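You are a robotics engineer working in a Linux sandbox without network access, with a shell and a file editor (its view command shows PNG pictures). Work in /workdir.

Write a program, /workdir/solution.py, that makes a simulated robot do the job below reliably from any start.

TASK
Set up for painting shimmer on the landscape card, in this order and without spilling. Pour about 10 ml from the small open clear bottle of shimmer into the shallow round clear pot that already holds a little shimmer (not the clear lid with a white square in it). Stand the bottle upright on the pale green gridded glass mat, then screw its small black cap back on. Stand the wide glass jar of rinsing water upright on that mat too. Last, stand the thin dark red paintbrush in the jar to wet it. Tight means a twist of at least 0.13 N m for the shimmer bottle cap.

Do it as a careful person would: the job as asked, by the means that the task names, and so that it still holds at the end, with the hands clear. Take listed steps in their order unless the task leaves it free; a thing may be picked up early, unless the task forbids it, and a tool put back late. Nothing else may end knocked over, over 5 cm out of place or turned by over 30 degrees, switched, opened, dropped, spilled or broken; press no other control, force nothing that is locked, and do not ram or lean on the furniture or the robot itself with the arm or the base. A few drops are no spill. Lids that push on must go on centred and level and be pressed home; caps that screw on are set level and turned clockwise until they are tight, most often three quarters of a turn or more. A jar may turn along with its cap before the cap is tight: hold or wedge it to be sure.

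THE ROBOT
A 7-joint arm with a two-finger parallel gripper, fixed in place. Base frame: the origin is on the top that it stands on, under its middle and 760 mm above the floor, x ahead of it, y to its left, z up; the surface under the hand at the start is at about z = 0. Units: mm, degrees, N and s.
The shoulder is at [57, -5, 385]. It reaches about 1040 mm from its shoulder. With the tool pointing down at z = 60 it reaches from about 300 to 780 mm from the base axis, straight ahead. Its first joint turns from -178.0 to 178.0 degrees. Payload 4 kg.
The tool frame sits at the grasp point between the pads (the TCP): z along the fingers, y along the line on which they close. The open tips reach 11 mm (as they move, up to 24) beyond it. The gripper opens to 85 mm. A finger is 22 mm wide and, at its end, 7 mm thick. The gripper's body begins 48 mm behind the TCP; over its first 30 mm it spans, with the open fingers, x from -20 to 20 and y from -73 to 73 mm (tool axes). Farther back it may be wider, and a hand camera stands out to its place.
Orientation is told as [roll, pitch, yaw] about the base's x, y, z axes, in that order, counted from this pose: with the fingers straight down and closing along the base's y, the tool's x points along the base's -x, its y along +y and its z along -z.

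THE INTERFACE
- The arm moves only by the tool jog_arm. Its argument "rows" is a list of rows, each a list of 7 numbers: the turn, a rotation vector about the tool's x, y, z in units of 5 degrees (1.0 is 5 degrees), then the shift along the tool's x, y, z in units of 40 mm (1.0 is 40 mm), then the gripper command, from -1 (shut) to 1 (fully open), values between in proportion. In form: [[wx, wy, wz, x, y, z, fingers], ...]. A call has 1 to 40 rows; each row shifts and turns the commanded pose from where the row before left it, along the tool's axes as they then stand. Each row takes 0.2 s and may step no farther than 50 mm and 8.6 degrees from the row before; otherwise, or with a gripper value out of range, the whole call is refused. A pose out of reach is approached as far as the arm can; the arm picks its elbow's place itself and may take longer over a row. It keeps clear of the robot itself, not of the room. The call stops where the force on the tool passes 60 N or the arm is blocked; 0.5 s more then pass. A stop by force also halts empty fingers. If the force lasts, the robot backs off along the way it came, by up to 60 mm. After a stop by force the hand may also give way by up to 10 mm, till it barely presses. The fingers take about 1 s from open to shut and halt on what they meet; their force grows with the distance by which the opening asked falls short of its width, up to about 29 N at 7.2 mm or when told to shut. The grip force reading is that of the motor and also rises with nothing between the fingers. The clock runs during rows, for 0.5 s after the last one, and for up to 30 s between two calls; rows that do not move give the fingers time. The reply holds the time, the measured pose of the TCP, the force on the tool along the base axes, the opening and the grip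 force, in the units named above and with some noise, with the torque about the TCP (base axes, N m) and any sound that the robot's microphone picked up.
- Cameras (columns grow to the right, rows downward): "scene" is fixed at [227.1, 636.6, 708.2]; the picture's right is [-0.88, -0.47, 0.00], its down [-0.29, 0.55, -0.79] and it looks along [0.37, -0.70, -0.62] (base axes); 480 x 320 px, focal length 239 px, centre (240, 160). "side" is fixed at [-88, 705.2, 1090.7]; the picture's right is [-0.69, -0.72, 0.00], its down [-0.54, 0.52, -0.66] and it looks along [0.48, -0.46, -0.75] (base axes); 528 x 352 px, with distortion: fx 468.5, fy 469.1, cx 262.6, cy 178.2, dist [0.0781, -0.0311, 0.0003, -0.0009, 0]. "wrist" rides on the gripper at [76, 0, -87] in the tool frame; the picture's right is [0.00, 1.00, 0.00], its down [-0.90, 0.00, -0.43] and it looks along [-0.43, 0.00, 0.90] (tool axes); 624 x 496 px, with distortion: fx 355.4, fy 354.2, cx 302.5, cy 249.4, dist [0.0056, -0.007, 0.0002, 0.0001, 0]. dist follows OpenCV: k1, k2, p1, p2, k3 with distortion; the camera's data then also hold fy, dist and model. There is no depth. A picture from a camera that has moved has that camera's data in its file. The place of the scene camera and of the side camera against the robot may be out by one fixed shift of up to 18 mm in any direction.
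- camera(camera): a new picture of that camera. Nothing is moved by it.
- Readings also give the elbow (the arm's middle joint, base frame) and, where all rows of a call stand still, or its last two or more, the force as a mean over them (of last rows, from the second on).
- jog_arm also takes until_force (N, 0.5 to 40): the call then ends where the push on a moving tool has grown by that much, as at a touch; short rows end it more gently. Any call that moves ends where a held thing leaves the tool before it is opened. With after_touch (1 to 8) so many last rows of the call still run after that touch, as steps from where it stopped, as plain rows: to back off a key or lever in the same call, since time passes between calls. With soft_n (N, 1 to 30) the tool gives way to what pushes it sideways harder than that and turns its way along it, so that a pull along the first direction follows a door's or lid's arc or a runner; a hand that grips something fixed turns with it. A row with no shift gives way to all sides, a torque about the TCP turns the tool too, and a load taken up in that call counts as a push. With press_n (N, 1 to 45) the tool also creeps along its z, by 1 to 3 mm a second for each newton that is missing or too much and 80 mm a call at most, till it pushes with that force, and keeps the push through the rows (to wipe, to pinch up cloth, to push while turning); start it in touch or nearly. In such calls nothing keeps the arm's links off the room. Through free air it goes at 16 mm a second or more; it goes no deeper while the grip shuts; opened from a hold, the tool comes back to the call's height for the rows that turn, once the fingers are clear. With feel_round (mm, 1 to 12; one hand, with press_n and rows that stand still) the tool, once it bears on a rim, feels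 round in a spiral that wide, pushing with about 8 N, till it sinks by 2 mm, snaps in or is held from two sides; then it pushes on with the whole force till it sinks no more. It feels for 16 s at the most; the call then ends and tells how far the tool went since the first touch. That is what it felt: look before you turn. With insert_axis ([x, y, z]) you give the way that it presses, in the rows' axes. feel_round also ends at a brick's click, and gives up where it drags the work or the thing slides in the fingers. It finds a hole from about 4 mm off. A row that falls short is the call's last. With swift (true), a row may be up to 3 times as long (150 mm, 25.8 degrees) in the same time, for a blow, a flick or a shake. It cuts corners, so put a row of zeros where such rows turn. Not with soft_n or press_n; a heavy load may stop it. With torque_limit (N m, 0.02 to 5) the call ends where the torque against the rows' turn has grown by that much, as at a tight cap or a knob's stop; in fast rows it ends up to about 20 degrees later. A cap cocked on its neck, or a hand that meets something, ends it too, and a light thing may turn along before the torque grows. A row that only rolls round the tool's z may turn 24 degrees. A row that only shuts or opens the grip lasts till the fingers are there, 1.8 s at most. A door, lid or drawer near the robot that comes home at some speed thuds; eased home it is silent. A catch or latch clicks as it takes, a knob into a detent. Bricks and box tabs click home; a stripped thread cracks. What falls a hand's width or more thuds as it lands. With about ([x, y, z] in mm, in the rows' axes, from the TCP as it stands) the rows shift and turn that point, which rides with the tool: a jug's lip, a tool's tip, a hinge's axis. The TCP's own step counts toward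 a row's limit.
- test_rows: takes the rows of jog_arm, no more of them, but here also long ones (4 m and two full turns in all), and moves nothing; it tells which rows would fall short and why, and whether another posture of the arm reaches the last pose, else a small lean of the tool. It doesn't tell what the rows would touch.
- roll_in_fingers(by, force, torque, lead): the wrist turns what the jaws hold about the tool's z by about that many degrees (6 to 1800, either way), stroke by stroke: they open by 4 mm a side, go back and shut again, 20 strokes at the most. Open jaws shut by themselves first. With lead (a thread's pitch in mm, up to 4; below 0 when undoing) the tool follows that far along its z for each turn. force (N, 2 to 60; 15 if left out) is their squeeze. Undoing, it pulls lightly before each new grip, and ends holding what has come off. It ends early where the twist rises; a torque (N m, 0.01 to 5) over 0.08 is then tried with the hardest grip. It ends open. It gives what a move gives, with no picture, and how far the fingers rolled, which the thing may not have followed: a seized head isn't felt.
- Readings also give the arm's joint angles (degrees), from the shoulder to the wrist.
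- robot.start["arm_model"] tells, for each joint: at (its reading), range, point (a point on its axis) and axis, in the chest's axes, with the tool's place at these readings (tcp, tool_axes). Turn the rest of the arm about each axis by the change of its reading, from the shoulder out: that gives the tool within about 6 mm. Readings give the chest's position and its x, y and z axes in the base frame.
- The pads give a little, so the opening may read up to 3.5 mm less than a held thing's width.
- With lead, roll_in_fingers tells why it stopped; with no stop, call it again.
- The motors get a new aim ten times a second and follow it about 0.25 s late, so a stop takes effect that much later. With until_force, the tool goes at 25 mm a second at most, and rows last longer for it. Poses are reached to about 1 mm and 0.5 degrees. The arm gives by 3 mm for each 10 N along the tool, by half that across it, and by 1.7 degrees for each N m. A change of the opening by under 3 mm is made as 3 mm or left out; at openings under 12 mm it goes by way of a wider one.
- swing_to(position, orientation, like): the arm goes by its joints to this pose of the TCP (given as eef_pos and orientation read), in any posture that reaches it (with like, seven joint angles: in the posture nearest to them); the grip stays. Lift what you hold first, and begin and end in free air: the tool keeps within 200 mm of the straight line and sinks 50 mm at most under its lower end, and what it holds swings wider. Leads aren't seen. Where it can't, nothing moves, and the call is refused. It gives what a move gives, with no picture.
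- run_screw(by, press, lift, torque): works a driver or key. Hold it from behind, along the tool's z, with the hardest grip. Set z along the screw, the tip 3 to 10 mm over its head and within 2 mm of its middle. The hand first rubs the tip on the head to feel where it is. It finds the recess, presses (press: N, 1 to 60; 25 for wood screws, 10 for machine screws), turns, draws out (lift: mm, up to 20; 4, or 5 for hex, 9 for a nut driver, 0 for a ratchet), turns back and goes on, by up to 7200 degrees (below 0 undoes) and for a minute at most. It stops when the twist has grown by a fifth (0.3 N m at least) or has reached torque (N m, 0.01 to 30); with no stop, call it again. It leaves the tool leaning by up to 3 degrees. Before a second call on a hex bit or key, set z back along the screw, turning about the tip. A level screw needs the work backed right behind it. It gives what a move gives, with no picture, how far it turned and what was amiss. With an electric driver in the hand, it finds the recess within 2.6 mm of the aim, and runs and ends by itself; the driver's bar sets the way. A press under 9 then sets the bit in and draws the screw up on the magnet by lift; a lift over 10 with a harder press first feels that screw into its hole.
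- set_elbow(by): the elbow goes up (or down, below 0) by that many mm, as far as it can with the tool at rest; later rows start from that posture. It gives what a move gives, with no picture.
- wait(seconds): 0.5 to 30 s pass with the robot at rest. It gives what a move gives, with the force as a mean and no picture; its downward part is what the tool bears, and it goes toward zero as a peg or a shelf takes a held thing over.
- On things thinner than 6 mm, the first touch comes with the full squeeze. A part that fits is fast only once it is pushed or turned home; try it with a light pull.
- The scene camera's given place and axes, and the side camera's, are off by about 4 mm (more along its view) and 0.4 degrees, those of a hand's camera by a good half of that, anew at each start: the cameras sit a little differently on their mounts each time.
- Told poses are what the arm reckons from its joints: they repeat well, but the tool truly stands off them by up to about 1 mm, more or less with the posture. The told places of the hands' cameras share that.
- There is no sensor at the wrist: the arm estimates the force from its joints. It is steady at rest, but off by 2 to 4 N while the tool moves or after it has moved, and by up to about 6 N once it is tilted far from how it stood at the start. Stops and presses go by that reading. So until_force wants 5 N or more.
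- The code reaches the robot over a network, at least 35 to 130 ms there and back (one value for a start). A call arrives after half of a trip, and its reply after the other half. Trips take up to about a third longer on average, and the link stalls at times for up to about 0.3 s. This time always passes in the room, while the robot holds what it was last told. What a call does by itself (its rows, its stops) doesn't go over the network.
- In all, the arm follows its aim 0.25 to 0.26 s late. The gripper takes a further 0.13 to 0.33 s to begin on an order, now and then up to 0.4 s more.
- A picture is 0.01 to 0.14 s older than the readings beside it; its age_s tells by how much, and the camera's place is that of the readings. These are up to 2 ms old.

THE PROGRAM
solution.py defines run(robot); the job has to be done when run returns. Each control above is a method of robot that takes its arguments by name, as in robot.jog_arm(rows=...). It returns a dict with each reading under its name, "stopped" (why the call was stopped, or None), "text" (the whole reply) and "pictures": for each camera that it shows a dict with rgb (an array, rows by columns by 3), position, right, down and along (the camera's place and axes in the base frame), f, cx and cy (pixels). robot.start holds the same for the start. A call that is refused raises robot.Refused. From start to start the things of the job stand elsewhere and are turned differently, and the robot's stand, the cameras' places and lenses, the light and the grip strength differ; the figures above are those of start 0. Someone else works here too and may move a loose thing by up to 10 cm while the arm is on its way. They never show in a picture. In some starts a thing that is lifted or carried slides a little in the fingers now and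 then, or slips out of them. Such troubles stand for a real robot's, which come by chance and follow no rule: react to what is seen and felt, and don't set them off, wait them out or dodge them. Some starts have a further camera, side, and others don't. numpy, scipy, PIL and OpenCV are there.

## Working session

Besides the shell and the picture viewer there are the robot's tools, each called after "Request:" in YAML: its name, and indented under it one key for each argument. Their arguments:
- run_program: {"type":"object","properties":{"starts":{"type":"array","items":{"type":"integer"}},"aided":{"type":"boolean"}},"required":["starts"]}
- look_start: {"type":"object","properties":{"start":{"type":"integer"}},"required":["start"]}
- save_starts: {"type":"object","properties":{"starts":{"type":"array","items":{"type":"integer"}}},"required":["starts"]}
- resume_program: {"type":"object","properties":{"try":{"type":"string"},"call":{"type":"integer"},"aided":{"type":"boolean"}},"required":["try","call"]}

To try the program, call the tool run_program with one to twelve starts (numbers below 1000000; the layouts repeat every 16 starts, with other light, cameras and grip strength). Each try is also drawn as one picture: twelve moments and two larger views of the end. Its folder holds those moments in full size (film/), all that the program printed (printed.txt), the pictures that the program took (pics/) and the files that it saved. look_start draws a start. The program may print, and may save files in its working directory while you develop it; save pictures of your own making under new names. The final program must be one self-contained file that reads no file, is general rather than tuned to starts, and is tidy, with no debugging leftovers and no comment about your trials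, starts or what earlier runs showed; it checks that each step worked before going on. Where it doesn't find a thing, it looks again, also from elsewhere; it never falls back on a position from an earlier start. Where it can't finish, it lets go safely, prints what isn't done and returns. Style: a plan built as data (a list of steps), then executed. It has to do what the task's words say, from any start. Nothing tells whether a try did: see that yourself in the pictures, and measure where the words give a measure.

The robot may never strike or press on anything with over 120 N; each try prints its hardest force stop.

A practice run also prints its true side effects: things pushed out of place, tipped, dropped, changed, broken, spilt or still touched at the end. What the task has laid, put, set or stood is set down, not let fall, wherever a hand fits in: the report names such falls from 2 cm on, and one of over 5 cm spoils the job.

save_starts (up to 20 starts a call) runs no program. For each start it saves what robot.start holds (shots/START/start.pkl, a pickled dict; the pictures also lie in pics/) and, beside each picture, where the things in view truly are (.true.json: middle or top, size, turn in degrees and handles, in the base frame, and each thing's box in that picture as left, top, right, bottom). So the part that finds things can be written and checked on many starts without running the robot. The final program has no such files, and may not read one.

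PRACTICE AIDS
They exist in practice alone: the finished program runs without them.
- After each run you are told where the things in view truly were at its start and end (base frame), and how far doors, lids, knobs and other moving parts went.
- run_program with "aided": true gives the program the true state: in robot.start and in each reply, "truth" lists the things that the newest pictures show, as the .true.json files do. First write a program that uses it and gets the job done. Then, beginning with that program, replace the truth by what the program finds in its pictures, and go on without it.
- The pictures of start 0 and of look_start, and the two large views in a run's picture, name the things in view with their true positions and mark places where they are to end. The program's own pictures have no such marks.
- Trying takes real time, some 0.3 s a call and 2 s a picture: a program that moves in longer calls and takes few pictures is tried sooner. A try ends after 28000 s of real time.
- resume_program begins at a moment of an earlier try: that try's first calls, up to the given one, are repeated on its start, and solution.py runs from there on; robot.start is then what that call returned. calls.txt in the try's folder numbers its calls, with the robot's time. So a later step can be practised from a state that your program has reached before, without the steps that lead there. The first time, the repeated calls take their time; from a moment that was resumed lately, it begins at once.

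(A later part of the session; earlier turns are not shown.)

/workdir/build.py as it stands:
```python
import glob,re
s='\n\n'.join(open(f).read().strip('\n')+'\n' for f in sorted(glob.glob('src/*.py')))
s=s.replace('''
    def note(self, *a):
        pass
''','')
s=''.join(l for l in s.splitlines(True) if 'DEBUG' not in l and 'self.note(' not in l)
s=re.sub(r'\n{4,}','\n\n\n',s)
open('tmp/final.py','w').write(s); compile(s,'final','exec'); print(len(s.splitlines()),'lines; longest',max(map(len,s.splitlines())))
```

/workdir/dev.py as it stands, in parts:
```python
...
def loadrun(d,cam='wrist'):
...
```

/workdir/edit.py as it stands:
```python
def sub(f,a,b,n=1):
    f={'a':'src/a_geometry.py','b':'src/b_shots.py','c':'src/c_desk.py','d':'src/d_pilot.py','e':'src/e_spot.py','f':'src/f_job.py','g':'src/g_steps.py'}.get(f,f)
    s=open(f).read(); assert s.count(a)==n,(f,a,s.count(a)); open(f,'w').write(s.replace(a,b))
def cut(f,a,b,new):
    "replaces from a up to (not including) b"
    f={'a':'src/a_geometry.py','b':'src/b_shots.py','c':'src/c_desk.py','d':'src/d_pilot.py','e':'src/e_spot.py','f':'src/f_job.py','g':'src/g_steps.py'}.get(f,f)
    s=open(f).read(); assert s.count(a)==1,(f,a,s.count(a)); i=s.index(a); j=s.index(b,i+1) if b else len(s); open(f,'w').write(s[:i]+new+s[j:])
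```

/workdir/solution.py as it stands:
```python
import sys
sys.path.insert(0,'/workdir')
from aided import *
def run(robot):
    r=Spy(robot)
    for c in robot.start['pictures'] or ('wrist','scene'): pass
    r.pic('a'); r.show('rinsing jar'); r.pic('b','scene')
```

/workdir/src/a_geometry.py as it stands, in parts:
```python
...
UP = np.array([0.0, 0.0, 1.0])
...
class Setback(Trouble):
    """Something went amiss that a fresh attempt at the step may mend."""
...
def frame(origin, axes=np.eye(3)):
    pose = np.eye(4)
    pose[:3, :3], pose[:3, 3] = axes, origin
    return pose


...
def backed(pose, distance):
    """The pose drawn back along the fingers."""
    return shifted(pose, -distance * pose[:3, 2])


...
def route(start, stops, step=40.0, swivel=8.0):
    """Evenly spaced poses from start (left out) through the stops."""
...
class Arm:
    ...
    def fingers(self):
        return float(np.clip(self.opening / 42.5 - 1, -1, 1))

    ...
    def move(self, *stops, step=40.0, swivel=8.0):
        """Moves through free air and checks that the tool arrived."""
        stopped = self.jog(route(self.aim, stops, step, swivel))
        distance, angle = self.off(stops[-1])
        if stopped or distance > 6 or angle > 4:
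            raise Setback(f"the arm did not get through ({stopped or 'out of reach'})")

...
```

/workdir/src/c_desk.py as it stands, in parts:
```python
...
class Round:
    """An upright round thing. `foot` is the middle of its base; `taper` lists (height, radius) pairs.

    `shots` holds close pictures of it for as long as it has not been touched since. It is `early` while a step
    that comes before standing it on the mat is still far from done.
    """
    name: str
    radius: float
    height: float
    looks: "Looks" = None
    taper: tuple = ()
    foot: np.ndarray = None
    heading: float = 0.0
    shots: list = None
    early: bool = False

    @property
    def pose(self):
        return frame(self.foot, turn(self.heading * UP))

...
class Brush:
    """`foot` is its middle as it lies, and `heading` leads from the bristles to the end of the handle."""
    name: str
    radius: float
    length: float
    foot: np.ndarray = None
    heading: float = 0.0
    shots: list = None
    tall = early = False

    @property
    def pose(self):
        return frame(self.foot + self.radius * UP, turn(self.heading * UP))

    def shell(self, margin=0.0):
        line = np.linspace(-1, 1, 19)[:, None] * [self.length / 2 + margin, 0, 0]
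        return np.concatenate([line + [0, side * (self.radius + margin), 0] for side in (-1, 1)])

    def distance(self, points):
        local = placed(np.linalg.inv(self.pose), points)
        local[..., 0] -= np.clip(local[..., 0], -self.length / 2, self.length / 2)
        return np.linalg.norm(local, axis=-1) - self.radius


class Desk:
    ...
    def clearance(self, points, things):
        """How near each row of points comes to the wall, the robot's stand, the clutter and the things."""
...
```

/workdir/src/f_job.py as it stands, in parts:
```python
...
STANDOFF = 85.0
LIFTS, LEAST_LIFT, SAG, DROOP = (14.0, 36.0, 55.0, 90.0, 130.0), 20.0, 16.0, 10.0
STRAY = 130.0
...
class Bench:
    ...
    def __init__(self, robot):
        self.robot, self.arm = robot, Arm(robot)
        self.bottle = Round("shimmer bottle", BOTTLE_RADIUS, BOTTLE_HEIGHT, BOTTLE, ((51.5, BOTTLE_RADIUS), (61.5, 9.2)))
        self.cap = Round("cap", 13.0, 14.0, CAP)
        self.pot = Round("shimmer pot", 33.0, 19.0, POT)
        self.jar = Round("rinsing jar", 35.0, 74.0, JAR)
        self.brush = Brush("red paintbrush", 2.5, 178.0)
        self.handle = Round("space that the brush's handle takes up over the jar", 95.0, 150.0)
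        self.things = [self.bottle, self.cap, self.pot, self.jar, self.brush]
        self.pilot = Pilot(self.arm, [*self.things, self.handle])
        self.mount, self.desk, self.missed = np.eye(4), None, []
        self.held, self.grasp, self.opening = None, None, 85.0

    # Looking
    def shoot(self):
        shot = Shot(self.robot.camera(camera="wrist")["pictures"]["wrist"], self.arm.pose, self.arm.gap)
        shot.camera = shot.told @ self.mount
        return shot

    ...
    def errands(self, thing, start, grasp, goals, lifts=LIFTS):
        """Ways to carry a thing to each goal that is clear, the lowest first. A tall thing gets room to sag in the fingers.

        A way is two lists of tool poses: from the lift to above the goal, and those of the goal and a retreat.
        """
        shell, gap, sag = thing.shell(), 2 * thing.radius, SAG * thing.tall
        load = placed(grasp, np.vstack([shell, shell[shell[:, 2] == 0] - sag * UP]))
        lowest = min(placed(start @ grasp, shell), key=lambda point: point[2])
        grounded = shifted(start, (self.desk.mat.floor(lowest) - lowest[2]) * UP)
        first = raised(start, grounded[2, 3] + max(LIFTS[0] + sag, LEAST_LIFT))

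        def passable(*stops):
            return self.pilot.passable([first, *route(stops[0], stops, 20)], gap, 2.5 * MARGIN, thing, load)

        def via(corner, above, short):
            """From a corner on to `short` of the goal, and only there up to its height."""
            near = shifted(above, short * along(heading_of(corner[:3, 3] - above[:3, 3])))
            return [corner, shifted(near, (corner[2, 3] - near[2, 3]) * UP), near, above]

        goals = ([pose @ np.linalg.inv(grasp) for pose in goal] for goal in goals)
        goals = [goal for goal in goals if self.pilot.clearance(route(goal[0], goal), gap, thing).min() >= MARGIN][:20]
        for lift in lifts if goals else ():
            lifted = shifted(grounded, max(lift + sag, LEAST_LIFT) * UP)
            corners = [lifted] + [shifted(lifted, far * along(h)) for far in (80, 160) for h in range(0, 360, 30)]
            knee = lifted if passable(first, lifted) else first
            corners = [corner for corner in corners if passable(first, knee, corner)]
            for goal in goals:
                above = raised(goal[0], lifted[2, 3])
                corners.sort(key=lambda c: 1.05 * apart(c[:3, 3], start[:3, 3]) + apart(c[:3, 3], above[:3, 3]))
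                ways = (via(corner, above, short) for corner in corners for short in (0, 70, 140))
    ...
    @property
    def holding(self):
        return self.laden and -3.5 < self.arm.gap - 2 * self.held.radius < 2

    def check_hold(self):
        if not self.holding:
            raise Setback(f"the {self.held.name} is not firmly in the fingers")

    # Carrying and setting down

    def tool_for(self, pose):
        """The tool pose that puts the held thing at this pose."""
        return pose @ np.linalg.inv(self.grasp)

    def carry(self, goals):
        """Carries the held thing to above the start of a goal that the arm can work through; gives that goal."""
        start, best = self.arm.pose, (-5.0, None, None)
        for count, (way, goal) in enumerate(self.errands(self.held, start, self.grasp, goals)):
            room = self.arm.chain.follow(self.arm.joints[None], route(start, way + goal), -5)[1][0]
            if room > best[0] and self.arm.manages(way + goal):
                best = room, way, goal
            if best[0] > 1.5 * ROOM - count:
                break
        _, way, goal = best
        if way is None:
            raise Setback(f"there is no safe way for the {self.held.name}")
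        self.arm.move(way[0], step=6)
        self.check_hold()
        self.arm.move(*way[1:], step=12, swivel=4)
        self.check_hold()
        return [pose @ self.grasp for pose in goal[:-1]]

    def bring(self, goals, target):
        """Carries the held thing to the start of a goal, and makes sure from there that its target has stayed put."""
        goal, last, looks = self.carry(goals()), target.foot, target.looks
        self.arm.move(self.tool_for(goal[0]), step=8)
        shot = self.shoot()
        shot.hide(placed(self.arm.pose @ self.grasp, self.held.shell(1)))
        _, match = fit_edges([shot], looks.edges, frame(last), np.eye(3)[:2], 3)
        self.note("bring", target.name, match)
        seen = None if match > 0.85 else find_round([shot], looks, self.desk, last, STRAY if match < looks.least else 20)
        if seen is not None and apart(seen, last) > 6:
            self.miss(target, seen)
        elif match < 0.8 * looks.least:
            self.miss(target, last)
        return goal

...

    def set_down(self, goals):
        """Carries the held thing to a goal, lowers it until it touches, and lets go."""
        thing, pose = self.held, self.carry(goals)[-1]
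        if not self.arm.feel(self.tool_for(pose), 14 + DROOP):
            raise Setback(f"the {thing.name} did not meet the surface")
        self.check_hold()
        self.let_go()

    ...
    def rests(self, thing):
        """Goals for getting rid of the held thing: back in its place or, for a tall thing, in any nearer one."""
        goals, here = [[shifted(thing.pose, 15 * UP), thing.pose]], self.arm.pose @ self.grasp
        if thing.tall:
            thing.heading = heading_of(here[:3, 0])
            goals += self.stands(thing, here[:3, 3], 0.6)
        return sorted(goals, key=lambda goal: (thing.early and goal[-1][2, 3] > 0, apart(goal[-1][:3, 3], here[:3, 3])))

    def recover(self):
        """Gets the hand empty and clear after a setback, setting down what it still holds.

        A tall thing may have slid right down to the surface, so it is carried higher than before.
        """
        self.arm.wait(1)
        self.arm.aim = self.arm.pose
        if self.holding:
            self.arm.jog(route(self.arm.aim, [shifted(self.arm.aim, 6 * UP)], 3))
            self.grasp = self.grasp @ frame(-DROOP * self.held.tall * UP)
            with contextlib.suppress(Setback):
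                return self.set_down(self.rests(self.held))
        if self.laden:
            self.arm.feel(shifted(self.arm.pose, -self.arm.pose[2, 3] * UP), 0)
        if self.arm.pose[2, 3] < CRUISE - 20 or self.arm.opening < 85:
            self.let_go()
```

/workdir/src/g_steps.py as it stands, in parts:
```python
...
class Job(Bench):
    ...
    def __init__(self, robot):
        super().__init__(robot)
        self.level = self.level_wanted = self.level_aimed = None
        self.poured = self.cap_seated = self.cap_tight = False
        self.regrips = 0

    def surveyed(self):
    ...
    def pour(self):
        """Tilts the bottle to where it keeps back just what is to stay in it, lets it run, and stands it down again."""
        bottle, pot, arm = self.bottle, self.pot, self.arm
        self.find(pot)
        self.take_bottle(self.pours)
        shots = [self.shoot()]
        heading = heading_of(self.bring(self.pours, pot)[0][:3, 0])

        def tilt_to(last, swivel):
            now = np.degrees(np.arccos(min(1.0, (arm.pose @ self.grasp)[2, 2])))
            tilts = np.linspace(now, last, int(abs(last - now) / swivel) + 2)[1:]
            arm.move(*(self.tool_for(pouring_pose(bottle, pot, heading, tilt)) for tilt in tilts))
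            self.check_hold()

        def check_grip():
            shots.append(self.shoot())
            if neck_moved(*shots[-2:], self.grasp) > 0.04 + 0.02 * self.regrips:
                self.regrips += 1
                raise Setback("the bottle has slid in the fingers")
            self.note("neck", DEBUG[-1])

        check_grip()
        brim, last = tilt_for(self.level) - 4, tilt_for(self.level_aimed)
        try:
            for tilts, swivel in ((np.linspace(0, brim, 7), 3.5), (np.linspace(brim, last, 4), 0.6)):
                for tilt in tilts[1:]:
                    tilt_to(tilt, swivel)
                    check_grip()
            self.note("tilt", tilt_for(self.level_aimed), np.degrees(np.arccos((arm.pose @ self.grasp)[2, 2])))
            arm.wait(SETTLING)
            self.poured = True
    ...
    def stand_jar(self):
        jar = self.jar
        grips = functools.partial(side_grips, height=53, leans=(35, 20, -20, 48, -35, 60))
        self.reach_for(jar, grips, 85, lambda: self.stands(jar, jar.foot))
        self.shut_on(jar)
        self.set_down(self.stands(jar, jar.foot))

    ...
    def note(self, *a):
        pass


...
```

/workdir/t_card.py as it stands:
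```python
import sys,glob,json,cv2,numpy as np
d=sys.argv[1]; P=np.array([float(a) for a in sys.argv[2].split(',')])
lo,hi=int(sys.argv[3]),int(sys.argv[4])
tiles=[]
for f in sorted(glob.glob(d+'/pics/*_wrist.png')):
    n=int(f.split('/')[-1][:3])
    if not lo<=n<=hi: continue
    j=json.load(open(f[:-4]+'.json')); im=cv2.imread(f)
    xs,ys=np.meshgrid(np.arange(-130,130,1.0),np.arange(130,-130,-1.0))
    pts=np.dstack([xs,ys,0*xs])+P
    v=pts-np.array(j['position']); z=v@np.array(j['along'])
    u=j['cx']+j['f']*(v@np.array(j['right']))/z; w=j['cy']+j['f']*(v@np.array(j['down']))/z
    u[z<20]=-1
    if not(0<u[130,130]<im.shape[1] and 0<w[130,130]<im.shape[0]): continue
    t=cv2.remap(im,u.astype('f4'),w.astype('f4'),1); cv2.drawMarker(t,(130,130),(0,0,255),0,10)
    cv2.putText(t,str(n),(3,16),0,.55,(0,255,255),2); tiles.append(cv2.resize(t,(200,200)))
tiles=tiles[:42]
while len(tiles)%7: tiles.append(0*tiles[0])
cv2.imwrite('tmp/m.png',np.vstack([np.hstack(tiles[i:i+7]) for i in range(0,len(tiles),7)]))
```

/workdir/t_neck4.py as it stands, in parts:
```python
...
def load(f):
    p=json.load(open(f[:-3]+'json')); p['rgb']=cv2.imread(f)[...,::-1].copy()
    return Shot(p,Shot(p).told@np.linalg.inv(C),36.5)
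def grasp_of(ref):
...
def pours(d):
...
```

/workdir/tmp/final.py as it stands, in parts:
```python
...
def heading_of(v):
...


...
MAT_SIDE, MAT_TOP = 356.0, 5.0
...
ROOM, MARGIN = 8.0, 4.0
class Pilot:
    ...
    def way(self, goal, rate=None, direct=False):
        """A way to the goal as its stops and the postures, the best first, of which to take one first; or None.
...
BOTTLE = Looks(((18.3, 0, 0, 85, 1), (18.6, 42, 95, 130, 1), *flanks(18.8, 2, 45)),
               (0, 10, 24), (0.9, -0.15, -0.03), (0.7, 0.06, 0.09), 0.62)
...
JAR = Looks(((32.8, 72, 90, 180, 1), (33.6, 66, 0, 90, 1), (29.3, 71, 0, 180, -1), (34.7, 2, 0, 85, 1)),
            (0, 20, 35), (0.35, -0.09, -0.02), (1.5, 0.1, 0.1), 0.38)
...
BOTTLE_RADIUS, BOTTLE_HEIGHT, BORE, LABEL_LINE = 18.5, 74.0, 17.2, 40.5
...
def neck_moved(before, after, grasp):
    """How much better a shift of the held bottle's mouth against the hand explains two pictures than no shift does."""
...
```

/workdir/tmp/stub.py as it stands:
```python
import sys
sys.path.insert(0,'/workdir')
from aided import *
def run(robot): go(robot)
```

```bash
cd /workdir && python t_card.py runs/056_start300085 338,398,7 30 230 && grep -nE "^Setback|HELD.* 0\.[0-9]$|NOTE level" runs/056_start300085/log.txt | head -30 | cut -c1-100
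```

```text
33:  NOTE level 36.58 poured 0.0
48:  HELD shimmer bottle [-0.8 -0.6 -1.1] 0 0.0
54:  HELD shimmer bottle [-0.2 -0.8 -0.1] 0 0.3
57:  HELD shimmer bottle [-0.2 -0.8 -0.1] 0 0.3
67:Setback: the bottle has slid in the fingers.
82:  NOTE level 36.66 poured -0.08
92:  HELD shimmer bottle [-1.  -0.5 -1.4] 0 0.0
98:  HELD shimmer bottle [-22.2   0.1   4.5] 15 0.2
101:  HELD shimmer bottle [-22.2   0.1   4.5] 15 0.2
102:Setback: the bottle has slid in the fingers.
118:  NOTE level 36.51 poured 0.06
128:  HELD shimmer bottle [-0.6 -0.6 -0.9] 0 0.0
134:  HELD shimmer bottle [ 0.2  0.2 -1.6] 0 0.2
137:  HELD shimmer bottle [ 0.2  0.2 -1.6] 0 0.2
189:  NOTE level 27.61 poured 8.33
201:  HELD shimmer bottle [ 0.2 -0.5  0.2] 0 0.0
206:  HELD shimmer bottle [ 0.9 -0.4  0.2] 0 0.2
209:  HELD shimmer bottle [ 0.9 -0.4  0.2] 0 0.2
265:  NOTE level 26.89 poured 9.0
285:  HELD cap [-1.2  0.3  0.3] 0 0.1
290:  HELD cap [-0.2  0.  -0.2] 0 0.1
296:  HELD cap [-0.2  0.3  0.4] 0 0.1
357:Setback: the rinsing jar is not to be seen in its place.
377:Setback: the rinsing jar is not firmly in the fingers.
```

View /workdir/tmp/m.png

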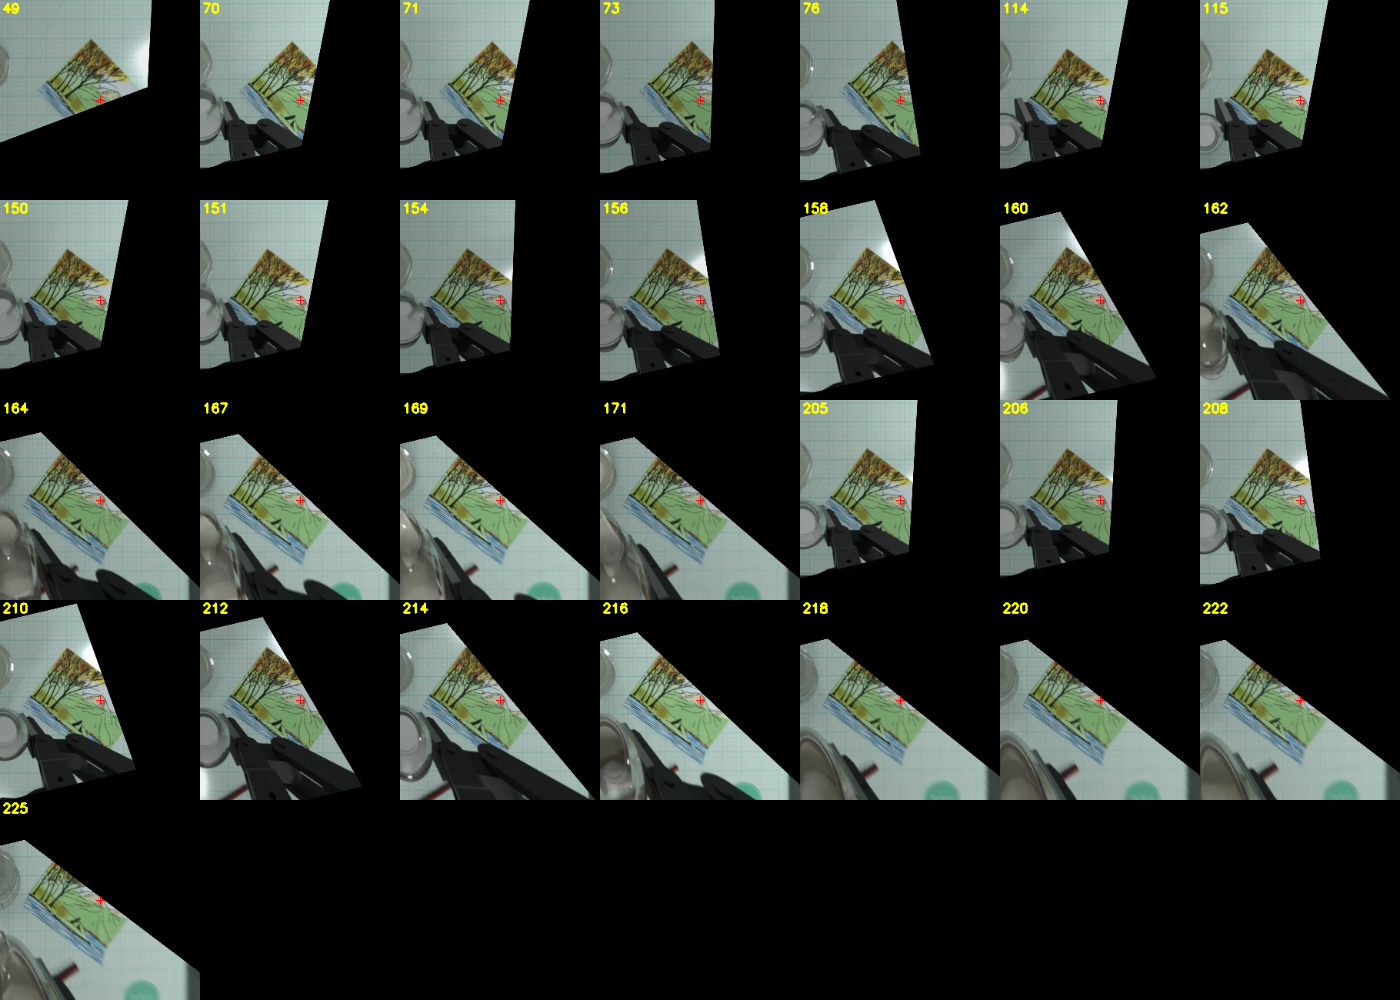

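```bash
cd /workdir && python - <<'E'
from dev import *
for x in loadrun('runs/056_start300034'):
    t=x['T'].get('white mixing cup')
    if t and 40<x['n']<215: print(x['n'],t['centre'][:2],t['yaw'],end=' | ')
E
echo; awk '/^#7[6-9] /,/^#115 /' runs/056_start300034/log.txt | grep -v "test_rows" | sed -E 's/ M \[[^]]*\]//; s/ q \[[^]]*\]//; s/mean force.*//' | cut -c1-150 | head -50; sed -n '/^def hand_boxes/,/^class Chain/p' src/a_geometry.py | head -40; sed -n 1,60p src/d_pilot.py
```

```text
43 [415.0, 525.0] 0.0 | 48 [415.0, 525.0] 0.0 | 53 [415.0, 525.0] 0.0 | 58 [415.0, 525.0] 0.0 | 59 [415.0, 525.0] 0.0 | 61 [415.0, 525.0] 0.0 | 63 [415.0, 525.0] 0.0 | 65 [415.0, 525.0] 0.0 | 67 [415.0, 525.0] 0.0 | 69 [415.0, 525.0] 0.0 | 71 [415.0, 525.0] 0.0 | 73 [415.0, 525.0] 0.0 | 75 [415.0, 525.0] 0.0 | 77 [415.0, 525.0] 0.0 | 89 [414.0, 525.0] -1.0 | 92 [414.0, 525.0] -1.0 | 97 [414.0, 525.0] -1.0 | 111 [414.0, 525.0] -1.0 | 114 [414.0, 525.0] -1.0 | 129 [414.0, 525.0] -1.0 | 132 [414.0, 525.0] -1.0 | 137 [414.0, 525.0] -1.0 | 146 [414.0, 525.0] -1.0 | 159 [414.0, 525.0] -1.0 | 161 [414.0, 525.0] -1.0 | 170 [414.0, 525.0] -1.0 | 173 [414.0, 525.0] -1.0 | 176 [414.0, 525.0] -1.0 | 179 [414.0, 525.0] -1.0 | 184 [414.0, 525.0] -1.0 | 200 [414.0, 525.0] -1.0 | 205 [414.0, 525.0] -1.0 | 208 [414.0, 525.0] -1.0 | 213 [414.0, 525.0] -1.0 | 
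#76 jog_arm  6 t 118.2 [300.2, 384.1, 55.4] [0.2, -28.4, -88.8] F [-0.1, -0.8, -0.9] gap 36.8 36.6
#77 camera wrist pour:check_grip
  HELD shimmer bottle [-0.6  0.   0. ] 84 83.5
  NOTE neck (array([0., 0., 0.]), np.float32(0.7392927), np.float32(0.35922018))
  NOTE tilt 83.59 83.5
#78 wait {'seconds': 3.0} 0 t 122.1 [300.2, 384.0, 55.2] [0.2, -28.4, -88.8] F [-0.1, -0.8, -0.7] gap 36.8 36.9 
#79 jog_arm  24 t 127.5 [301.1, 346.3, 60.0] [-0.2, 55.3, -88.8] F [-1.2, 0.2, -1.0] gap 36.8 37.0
#81 jog_arm  1 t 128.9 [301.0, 346.2, 63.2] [-0.2, 55.2, -88.8] F [-1.0, 0.4, -0.6] gap 36.8 36.7
#82 jog_arm  25 t 134.4 [483.8, 513.9, 62.5] [-0.2, 55.2, -88.8] F [-1.1, -0.4, -1.6] gap 36.8 36.7 
#83 jog_arm {'until_force': 6} 20 t 137.9 [484.1, 514.1, 27.8] [-0.2, 55.2, -88.8] F [0.3, 0.2, 1.1] gap 36.8 36.9 stopped in row 15: the force on the
#84 jog_arm  1 t 139.3 [484.1, 514.1, 27.8] [-0.2, 55.2, -88.8] F [0.0, -0.1, 0.7] gap 65.2 0.0 
#85 jog_arm  6 t 141.0 [485.2, 444.0, 76.7] [-0.1, 55.2, -88.8] F [-0.3, 0.4, -0.9] gap 65.2 0.1
#86 jog_arm  1 t 142.4 [485.3, 444.0, 76.7] [-0.1, 55.2, -88.8] F [-0.2, 0.3, -0.9] gap 85.3 0.1 
#88 jog_arm  20 t 147.0 [437.2, 505.5, 169.3] [-0.3, -25.2, 15.4] F [-0.6, 0.0, -0.2] gap 85.3 0.1
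#89 camera wrist pour/bottle:close_views
#91 jog_arm  15 t 150.8 [505.2, 474.6, 169.1] [0.1, -25.2, 115.4] F [0.0, -0.5, 1.1] gap 85.3 0.0
#92 camera wrist pour/bottle:close_views
  SPOT bottle 30 ok [1.05] [-0.3  0.1]
  NOTE level 26.84 poured 8.9
8.9 ml have left the bottle.
  PLAN shimmer bottle 1 s
#93 jog_arm  8 t 154.7 [288.3, 369.1, 278.8] [0.0, -25.2, 115.3] F [0.4, 0.2, -0.3] gap 85.3 0.0
#94 swing_to  0 t 163.3 [179.9, 442.4, 381.9] [0.3, 54.9, -48.7] F [-0.3, -0.6, 1.5] gap 85.3 0.0
#96 jog_arm  14 t 166.9 [532.0, 461.5, 75.8] [0.3, 55.0, -49.2] F [0.8, -0.2, 0.5] gap 85.3 0.0
#97 camera wrist stand_bottle:reach_for
  SPOT bottle 8 ok [1.02] [ 0.2 -0.1]
#98 jog_arm  1 t 168.4 [531.6, 461.6, 76.4] [0.3, 55.0, -49.2] F [0.7, 0.1, 0.2] gap 65.2 0.0 
#99 jog_arm  2 t 169.3 [499.9, 498.8, 41.8] [-0.1, 55.0, -49.3] F [0.7, -0.3, 0.9] gap 65.2 0.0
#100 jog_arm {'until_force': 10} 5 t 170.9 [486.4, 514.5, 27.5] [0.0, 55.0, -49.3] F [1.4, 0.3, 1.6] gap 65.2 0.1
#101 jog_arm  1 t 172.9 [486.7, 514.4, 27.8] [0.1, 55.0, -49.3] F [1.4, 0.2, 1.5] gap 36.4 35.5 
#103 jog_arm  6 t 175.0 [486.9, 514.2, 58.2] [0.0, 55.0, -49.3] F [0.8, 0.9, 0.7] gap 36.4 36.0
#104 jog_arm  11 t 177.8 [486.9, 418.6, 58.2] [0.1, 55.0, -49.3] F [-0.1, 0.3, 1.0] gap 36.4 35.9 
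#105 jog_arm {'until_force': 6} 17 t 180.6 [487.0, 419.2, 33.0] [0.0, 55.0, -49.3] F [-0.2, -0.4, 2.4] gap 36.4 35.5 stopped in row 11: the force on t
#106 jog_arm  1 t 181.9 [486.9, 418.5, 32.9] [0.0, 55.0, -49.3] F [-0.1, 0.1, 1.7] gap 65.2 0.0 
#107 jog_arm  6 t 183.7 [531.9, 365.0, 82.2] [0.1, 54.9, -49.3] F [0.5, 1.6, 1.5] gap 65.2 0.0
#108 jog_arm  1 t 184.8 [531.8, 364.9, 81.9] [0.0, 55.0, -49.3] F [0.8, 1.6, 1.5] gap 85.3 0.1 
#110 jog_arm  16 t 188.7 [436.6, 430.2, 174.8] [-0.1, -25.2, -8.7] F [-0.4, 0.5, -0.5] gap 85.3 0.0
#111 camera wrist stand_bottle/bottle:close_views
#113 jog_arm  17 t 192.8 [486.8, 287.2, 106.5] [0.0, 50.7, -89.0] F [-0.1, -1.0, 0.3] gap 85.3 0.0
#114 camera wrist stand_bottle/bottle:close_views
  SPOT bottle 30 ok [0.76, 0.29] [-0.3 -0.3]
#116 jog_arm  11 t 195.8 [494.9, 23.9, 171.3] [0.0, -5.3, -115.6] F [-0.2, 1.3, 0.4] gap 85.3 0.1
#117 camera wrist seat_cap/cap:close_views
  SPOT cap 30 ok [1.01] [ 0.1 -0.4]
  PLAN cap 2 s
#119 jog_arm  11 t 200.0 [498.8, 29.0, 111.4] [0.3, 0.0, -176.2] F [-1.1, 0.3, 0.4] gap 85.3 0.1
#120 camera wrist seat_cap:reach_for
  SPOT cap 8 ok [0.93] [-0.1 -0.9]
#121 jog_arm  1 t 201.6 [499.9, 29.1, 111.3] [0.3, 0.1, -176.2] F [-0.8, 0.4, 0.3] gap 50.0 0.1 
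#122 jog_arm  2 t 202.6 [499.2, 28.6, 50.9] [-0.2, -0.3, -176.1] F [0.2, 1.2, 1.4] gap 50.0 0.0
def hand_boxes(gap):
    """The hand as boxes (x, y and z ranges) in the tool frame; the first four are the fingers."""
    tip, half = fingertip(gap), gap / 2
    boxes = [[(-11, 11), sorted((s * half, s * (half + 13))), (tip - 38, tip)] for s in (-1, 1)]
    boxes += [[(-16, 16), sorted((s * half, s * (half + 31))), (tip - 62, tip - 38)] for s in (-1, 1)]
    wide = 61 + 0.15 * gap
    return np.array(boxes + [
        [(-20, 20), (-wide, wide), (-100, -48)],
        [(-36, 36), (-36, 36), (-320, -100)],
        [(-57, -33), (-17, 17), (-123, -85)],
        [(36, 98), (-15, 15), (-125, -84)],
        [(35, 81), (-48, 48), (-169, -139)],
    ], float)


@functools.lru_cache(maxsize=None)
def hand_points(gap):
    """Points on the surface of the hand, in the tool frame."""
    points = []
    for box in hand_boxes(gap):
        spacing = 7 if box[2, 1] > -80 else 16
        ticks = [np.linspace(lo, hi, int((hi - lo) // spacing) + 2) for lo, hi in box]
        grid = np.stack(np.meshgrid(*ticks), -1).reshape(-1, 3)
        points.append(grid[((grid == box[:, 0]) | (grid == box[:, 1])).any(1)])
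    return np.concatenate(points)


# ---------------------------------------------------------------- the arm

JOINT_STIFFNESS, LINK_RADIUS, CEILING = 1e6, 55.0, 510.0
MAST_BEARING = 112.0


class Chain:
# ---------------------------------------------------------------- getting about

CRUISE = 170.0
WRIST_TO_TCP = 310.0
ROOM, MARGIN = 8.0, 4.0


class Pilot:
    """Takes the hand from place to place, changing the arm's posture in free air where that is needed."""

    def __init__(self, arm, things):
        self.arm, self.chain, self.things = arm, arm.chain, things
        self.desk, self.refused = None, []

    @property
    def bearing(self):
        return heading_of(self.arm.pose[:3, 3] - self.chain.foot if self.chain.lane is None else self.chain.lane)

    def clearance(self, poses, gap, without=None, load=None):
        """How near the hand, with the points of a load, comes to anything at each of these poses."""
        points = hand_points(round(gap)) if load is None else np.vstack([hand_points(round(gap)), load])
        poses = np.asarray(poses)
        points = points @ poses[:, :3, :3].transpose(0, 2, 1) + poses[:, None, :3, 3]
        headroom = np.minimum(self.chain.headroom(points[:, ::9]).min(1), 40.0)
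        if self.desk is None:
            return headroom
        others = [thing for thing in self.things if thing is not without and thing.foot is not None]
        return np.minimum(headroom, self.desk.clearance(points, others))

    def passable(self, path, gap, need, without=None, load=None):
        """Whether a path keeps this clearance, or gains it as it leaves a tight start."""
        clearance, places = self.clearance(path, gap, without, load), np.asarray(path)[:, :3, 3]
        gained = clearance[0] - CELL + np.linalg.norm(places - places[0], axis=1) / 8
        return bool((clearance >= np.minimum(need, gained)).all())

    def hub(self, pose):
        """The same attitude with the wrist drawn in and up, where the hand can swing freely."""
        out, reach = along(self.bearing), WRIST_TO_TCP * pose[:3, 2]
        wrist = self.chain.foot + (380 + 0.8 * max(0.0, -reach @ out)) * out + 560 * UP
        return frame(wrist + reach, pose[:3, :3])

    def over(self, pose):
        """A pose at cruising height from which to come down to this one, drawn back if a wall is near."""
        choices = [raised(backed(pose, back), CRUISE) for back in (0, 40, 80)]
        return next((high for high in choices if self.clearance([high], 85) > 2 * MARGIN), pose)

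    def way(self, goal, rate=None, direct=False):
        """A way to the goal as its stops and the postures, the best first, of which to take one first; or None.

        `rate` tells how much room postures at the goal have for what is to follow.
        """
        def rated(q, start, stops):
            path = route(start, stops)
            q, room = self.chain.follow(q, path, ROOM)
            live = room > ROOM
            if not live.any() or not self.passable([start, *path], 85, MARGIN):
                return np.zeros(len(q))
            if rate:
                room[live] = np.minimum(room[live], rate(q[live]))
            return room
```

```bash
cd /workdir && python - <<'E'
from edit import *
sub('c','''    `shots` holds close pictures of it for as long as it has not been touched since. It is `early` while a step
    that comes before standing it on the mat is still far from done.
''','''    `sag` is the room that it is given to slide down in the fingers. `shots` holds close pictures of it for as long
    as it has not been touched since. It is `early` while the step before standing it on the mat is far from done.
''')
sub('c','''    taper: tuple = ()
''','''    sag: float = 0.0
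    taper: tuple = ()
''')
sub('c','''    tall = early = False
''','''    tall, early, sag = False, False, 0.0
''')
sub('f','LIFTS, LEAST_LIFT, SAG, DROOP = (14.0, 36.0, 55.0, 90.0, 130.0), 20.0, 16.0, 10.0','LIFTS, LEAST_LIFT, DROOP = (14.0, 36.0, 55.0, 90.0, 130.0), 20.0, 10.0')
sub('f','BOTTLE_HEIGHT, BOTTLE, ((51.5, BOTTLE_RADIUS), (61.5, 9.2)))','BOTTLE_HEIGHT, BOTTLE, 16.0, ((51.5, 18.5), (61.5, 9.2)))')
sub('f','35.0, 74.0, JAR)','35.0, 74.0, JAR, 34.0)')
sub('g','height=53','height=58')
sub('f','''        """Ways to carry a thing to each goal that is clear, the lowest first. A tall thing gets room to sag in the fingers.
''','''        """Ways to carry a thing to each goal that is clear, the lowest first.
''')
sub('f','2 * thing.radius, SAG * thing.tall','2 * thing.radius, thing.sag')
sub('f','''        goals = ([pose @ np.linalg.inv(grasp) for pose in goal] for goal in goals)
        goals = [goal for goal in goals if self.pilot.clearance(route(goal[0], goal), gap, thing).min() >= MARGIN][:20]
''','''        def roomy(goal):
            """Whether the hand has room at a goal; where a tall thing is stood, also to open and draw back."""
            if not thing.tall or (goal[-1] @ grasp)[2, 3] > 2 * MAT_TOP:
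                return self.pilot.clearance(route(goal[0], goal), gap, thing).min() >= MARGIN
            path = route(goal[0], [*goal, backed(goal[-1], STANDOFF)], 15)
            return self.pilot.clearance(path, min(gap + 28, 85), thing).min() >= 2 * MARGIN

        goals = list(itertools.islice(filter(roomy, ([pose @ np.linalg.inv(grasp) for pose in goal] for goal in goals)), 20))
''')
sub('f','''    def carry(self, goals):
        """Carries the held thing to above the start of a goal that the arm can work through; gives that goal."""
''','''    def carry(self, goals, watch=True):
        """Carries the held thing to above the start of a goal that the arm can work through; gives that goal.

        A jar that slips falls clear of the fingers, but the bottle would be dragged along, so it goes in short stages.
        """
''')
sub('f','''        self.arm.move(way[0], step=6)
        self.check_hold()
        self.arm.move(*way[1:], step=12, swivel=4)
        self.check_hold()
''','''        path, stage = route(way[0], way[1:], 12, 4), 3 if self.held is self.bottle else 40
        before = self.shoot() if watch and self.held is self.bottle else None
        for part in (route(self.arm.aim, way[:1], 6), *(path[k:k + stage] for k in range(0, len(path), stage))):
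            self.arm.move(*part)
            self.check_hold()
            if before and neck_moved(before, self.shoot(), self.grasp) > 0.15:
                raise Setback("the bottle has slid down in the fingers")
''')
sub('f','''    def set_down(self, goals):''','''    def set_down(self, goals, watch=True):''')
sub('f','self.carry(goals)[-1]','self.carry(goals, watch)[-1]')
sub('f','''        A tall thing may have slid right down to the surface, so it is carried higher than before.''','''        The bottle may have slid right down to the surface, so it is carried higher than before.''')
sub('f','''frame(-DROOP * self.held.tall * UP)''','''frame(-DROOP * (self.held is self.bottle) * UP)''')
sub('f','self.set_down(self.rests(self.held))','self.set_down(self.rests(self.held), watch=False)')
E
sed -n '/^def route/,/^def [a-z_]*(/p' src/a_geometry.py | head -20; python build.py; cat t_plan*.py 2>/dev/null | head -5; ls t_*.py | tr '\n' ' '
```

```text
def route(start, stops, step=40.0, swivel=8.0):
    """Evenly spaced poses from start (left out) through the stops."""
    legs = []
    for begin, end in zip([start, *stops], stops):
        distance, angle = np.linalg.norm(change(begin, end), axis=1)
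        count = max(1, int(np.ceil(max(distance / step, angle / swivel))))
        legs.append(between(begin, end, np.arange(1, count + 1) / count))
    return np.concatenate(legs)


def fingertip(gap):
1750 lines; longest 126
from aided import *
np.set_printoptions(precision=0,suppress=True,linewidth=200)
Arm.manages=lambda s,x:True
def fix(J):
    for t,lk in zip(J.pilot.things,(BOTTLE,CAP,POT,JAR,None)): t.looks=lk
t_aside.py t_body.py t_bring.py t_bundle.py t_cal.py t_cap.py t_cap2.py t_capu.py t_capv.py t_card.py t_chk.py t_col.py t_comp.py t_crops.py t_crops2.py t_desk.py t_dose.py t_dose2.py t_err.py t_false.py t_final_dose.py t_gap.py t_hand.py t_hold.py t_hold2.py t_hold3.py t_jar.py t_jar2.py t_jarfail.py t_lamp.py t_lev.py t_lev2.py t_lev3.py t_lev4.py t_lev5.py t_lev6.py t_levv.py t_map.py t_mount.py t_mz.py t_mz2.py t_neck.py t_neck2.py t_neck3.py t_neck4.py t_plan.py t_plate.py t_res.py t_res2.py t_rz.py t_slides.py t_spot.py t_swing.py t_swing2.py t_turn.py t_ver.py t_x.py t_yaw.py 
```

```bash
cd /workdir && cat > t_neck5.py <<'E'
from t_neck4 import *
for run in sys.argv[1:]:
  for d in sorted(glob.glob(f'runs/{run}_start*')):
    out=[]
    for seq in pours(d):
        g=grasp_of(load(seq[0])); m=neck_moved(load(seq[0]),load(seq[1]),g); out.append(f'{m:.2f}({DEBUG[-1][1]:.2f})'+('*' if len(seq)==2 else ''))
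    print(d[5:],*out)
E
python t_neck5.py 055 056
```

```text
055_start300000 -0.14(0.56) -0.15(0.56)
055_start300017 -0.05(0.41)
055_start300034 -0.13(0.55) -0.19(0.55)
055_start300051 -0.15(0.43) 0.38(-0.02)* -0.24(0.54)
055_start300068 -0.16(0.65) -0.15(0.60) -0.22(0.58)
055_start300085 0.20(0.33)* -0.37(0.82) -0.29(0.78)
055_start300102 -0.11(0.69)
055_start300119 -0.23(0.70) -0.11(0.43)
055_start300136 -0.09(0.50)
055_start300153 0.38(0.03)* 0.18(0.02)* -0.31(0.65)
055_start300170 -0.14(0.43)
055_start300187 -0.16(0.70)
056_start300000 -0.14(0.65) -0.20(0.59) -0.16(0.55)
056_start300017 0.22(0.11)* -0.14(0.52) 0.28(0.04)* -0.20(0.52)
056_start300034 -0.11(0.50)
056_start300051 -0.08(0.40) 0.37(-0.01)* -0.17(0.48) -0.01(0.34)
056_start300068 0.46(0.14)* 0.32(0.22)* -0.14(0.61) -0.17(0.63)
056_start300085 -0.08(0.49) 0.11(0.18)* -0.05(0.50) -0.14(0.68)
056_start300153 0.20(0.36)
056_start300187 -0.16(0.73) -0.11(0.45)
056_start300204 -0.11(0.49) -0.09(0.47)
056_start300221 -0.12(0.57)
056_start300238 -0.13(0.43) -0.16(0.45)
056_start300255 -0.11(0.56) -0.18(0.59)
```

```bash
cd /workdir && python - <<'E'
from edit import *
sub('f','''            if before and neck_moved(before, self.shoot(), self.grasp) > 0.15:
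                raise Setback("the bottle has slid down in the fingers")
''','''            if before:
                self.check_slide(before, 0.08)
''')
sub('f','''    # Carrying and setting down
''','''    def check_slide(self, before, margin):
        """Compares a new picture of the held bottle with an earlier one, and gives it. Each alarm raises the margin."""
        shot = self.shoot()
        moved = neck_moved(before, shot, self.grasp)
        self.note("neck", margin, moved)
        if moved > margin + 0.01 * self.slides:
            self.slides += 1
            raise Setback("the bottle has slid in the fingers")
        return shot

    # Carrying and setting down
''')
sub('f','''        self.held, self.grasp, self.opening = None, None, 85.0
''','''        self.held, self.grasp, self.opening, self.slides = None, None, 85.0, 0
''')
sub('g','''        self.regrips = 0
''','')
cut('g','        def check_grip():','        brim, last =','''        shot = self.check_slide(shot, 0.04)
''')
sub('g','''        shots = [self.shoot()]
        heading = heading_of(self.bring''','''        shot = self.shoot()
        heading = heading_of(self.bring''')
sub('g','''                    check_grip()
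''','''                    shot = self.check_slide(shot, 0.04)
''')
E
python build.py; sed -n '/def pour(self)/,/def bottle_on_mat/p' src/g_steps.py; cp tmp/stub.py solution.py
```

```text
1752 lines; longest 126
    def pour(self):
        """Tilts the bottle to where it keeps back just what is to stay in it, lets it run, and stands it down again."""
        bottle, pot, arm = self.bottle, self.pot, self.arm
        self.find(pot)
        self.take_bottle(self.pours)
        shot = self.shoot()
        heading = heading_of(self.bring(self.pours, pot)[0][:3, 0])

        def tilt_to(last, swivel):
            now = np.degrees(np.arccos(min(1.0, (arm.pose @ self.grasp)[2, 2])))
            tilts = np.linspace(now, last, int(abs(last - now) / swivel) + 2)[1:]
            arm.move(*(self.tool_for(pouring_pose(bottle, pot, heading, tilt)) for tilt in tilts))
            self.check_hold()

        shot = self.check_slide(shot, 0.04)
        brim, last = tilt_for(self.level) - 4, tilt_for(self.level_aimed)
        try:
            for tilts, swivel in ((np.linspace(0, brim, 7), 3.5), (np.linspace(brim, last, 4), 0.6)):
                for tilt in tilts[1:]:
                    tilt_to(tilt, swivel)
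                    shot = self.check_slide(shot, 0.04)
            self.note("tilt", tilt_for(self.level_aimed), np.degrees(np.arccos((arm.pose @ self.grasp)[2, 2])))
            arm.wait(SETTLING)
            self.poured = True
        finally:
            if self.holding:
                tilt_to(0.0, 3.5)
        self.check_hold()
        bottle.heading = heading
        self.set_down(self.stands(bottle, pot.foot))

    def bottle_on_mat(self):
```

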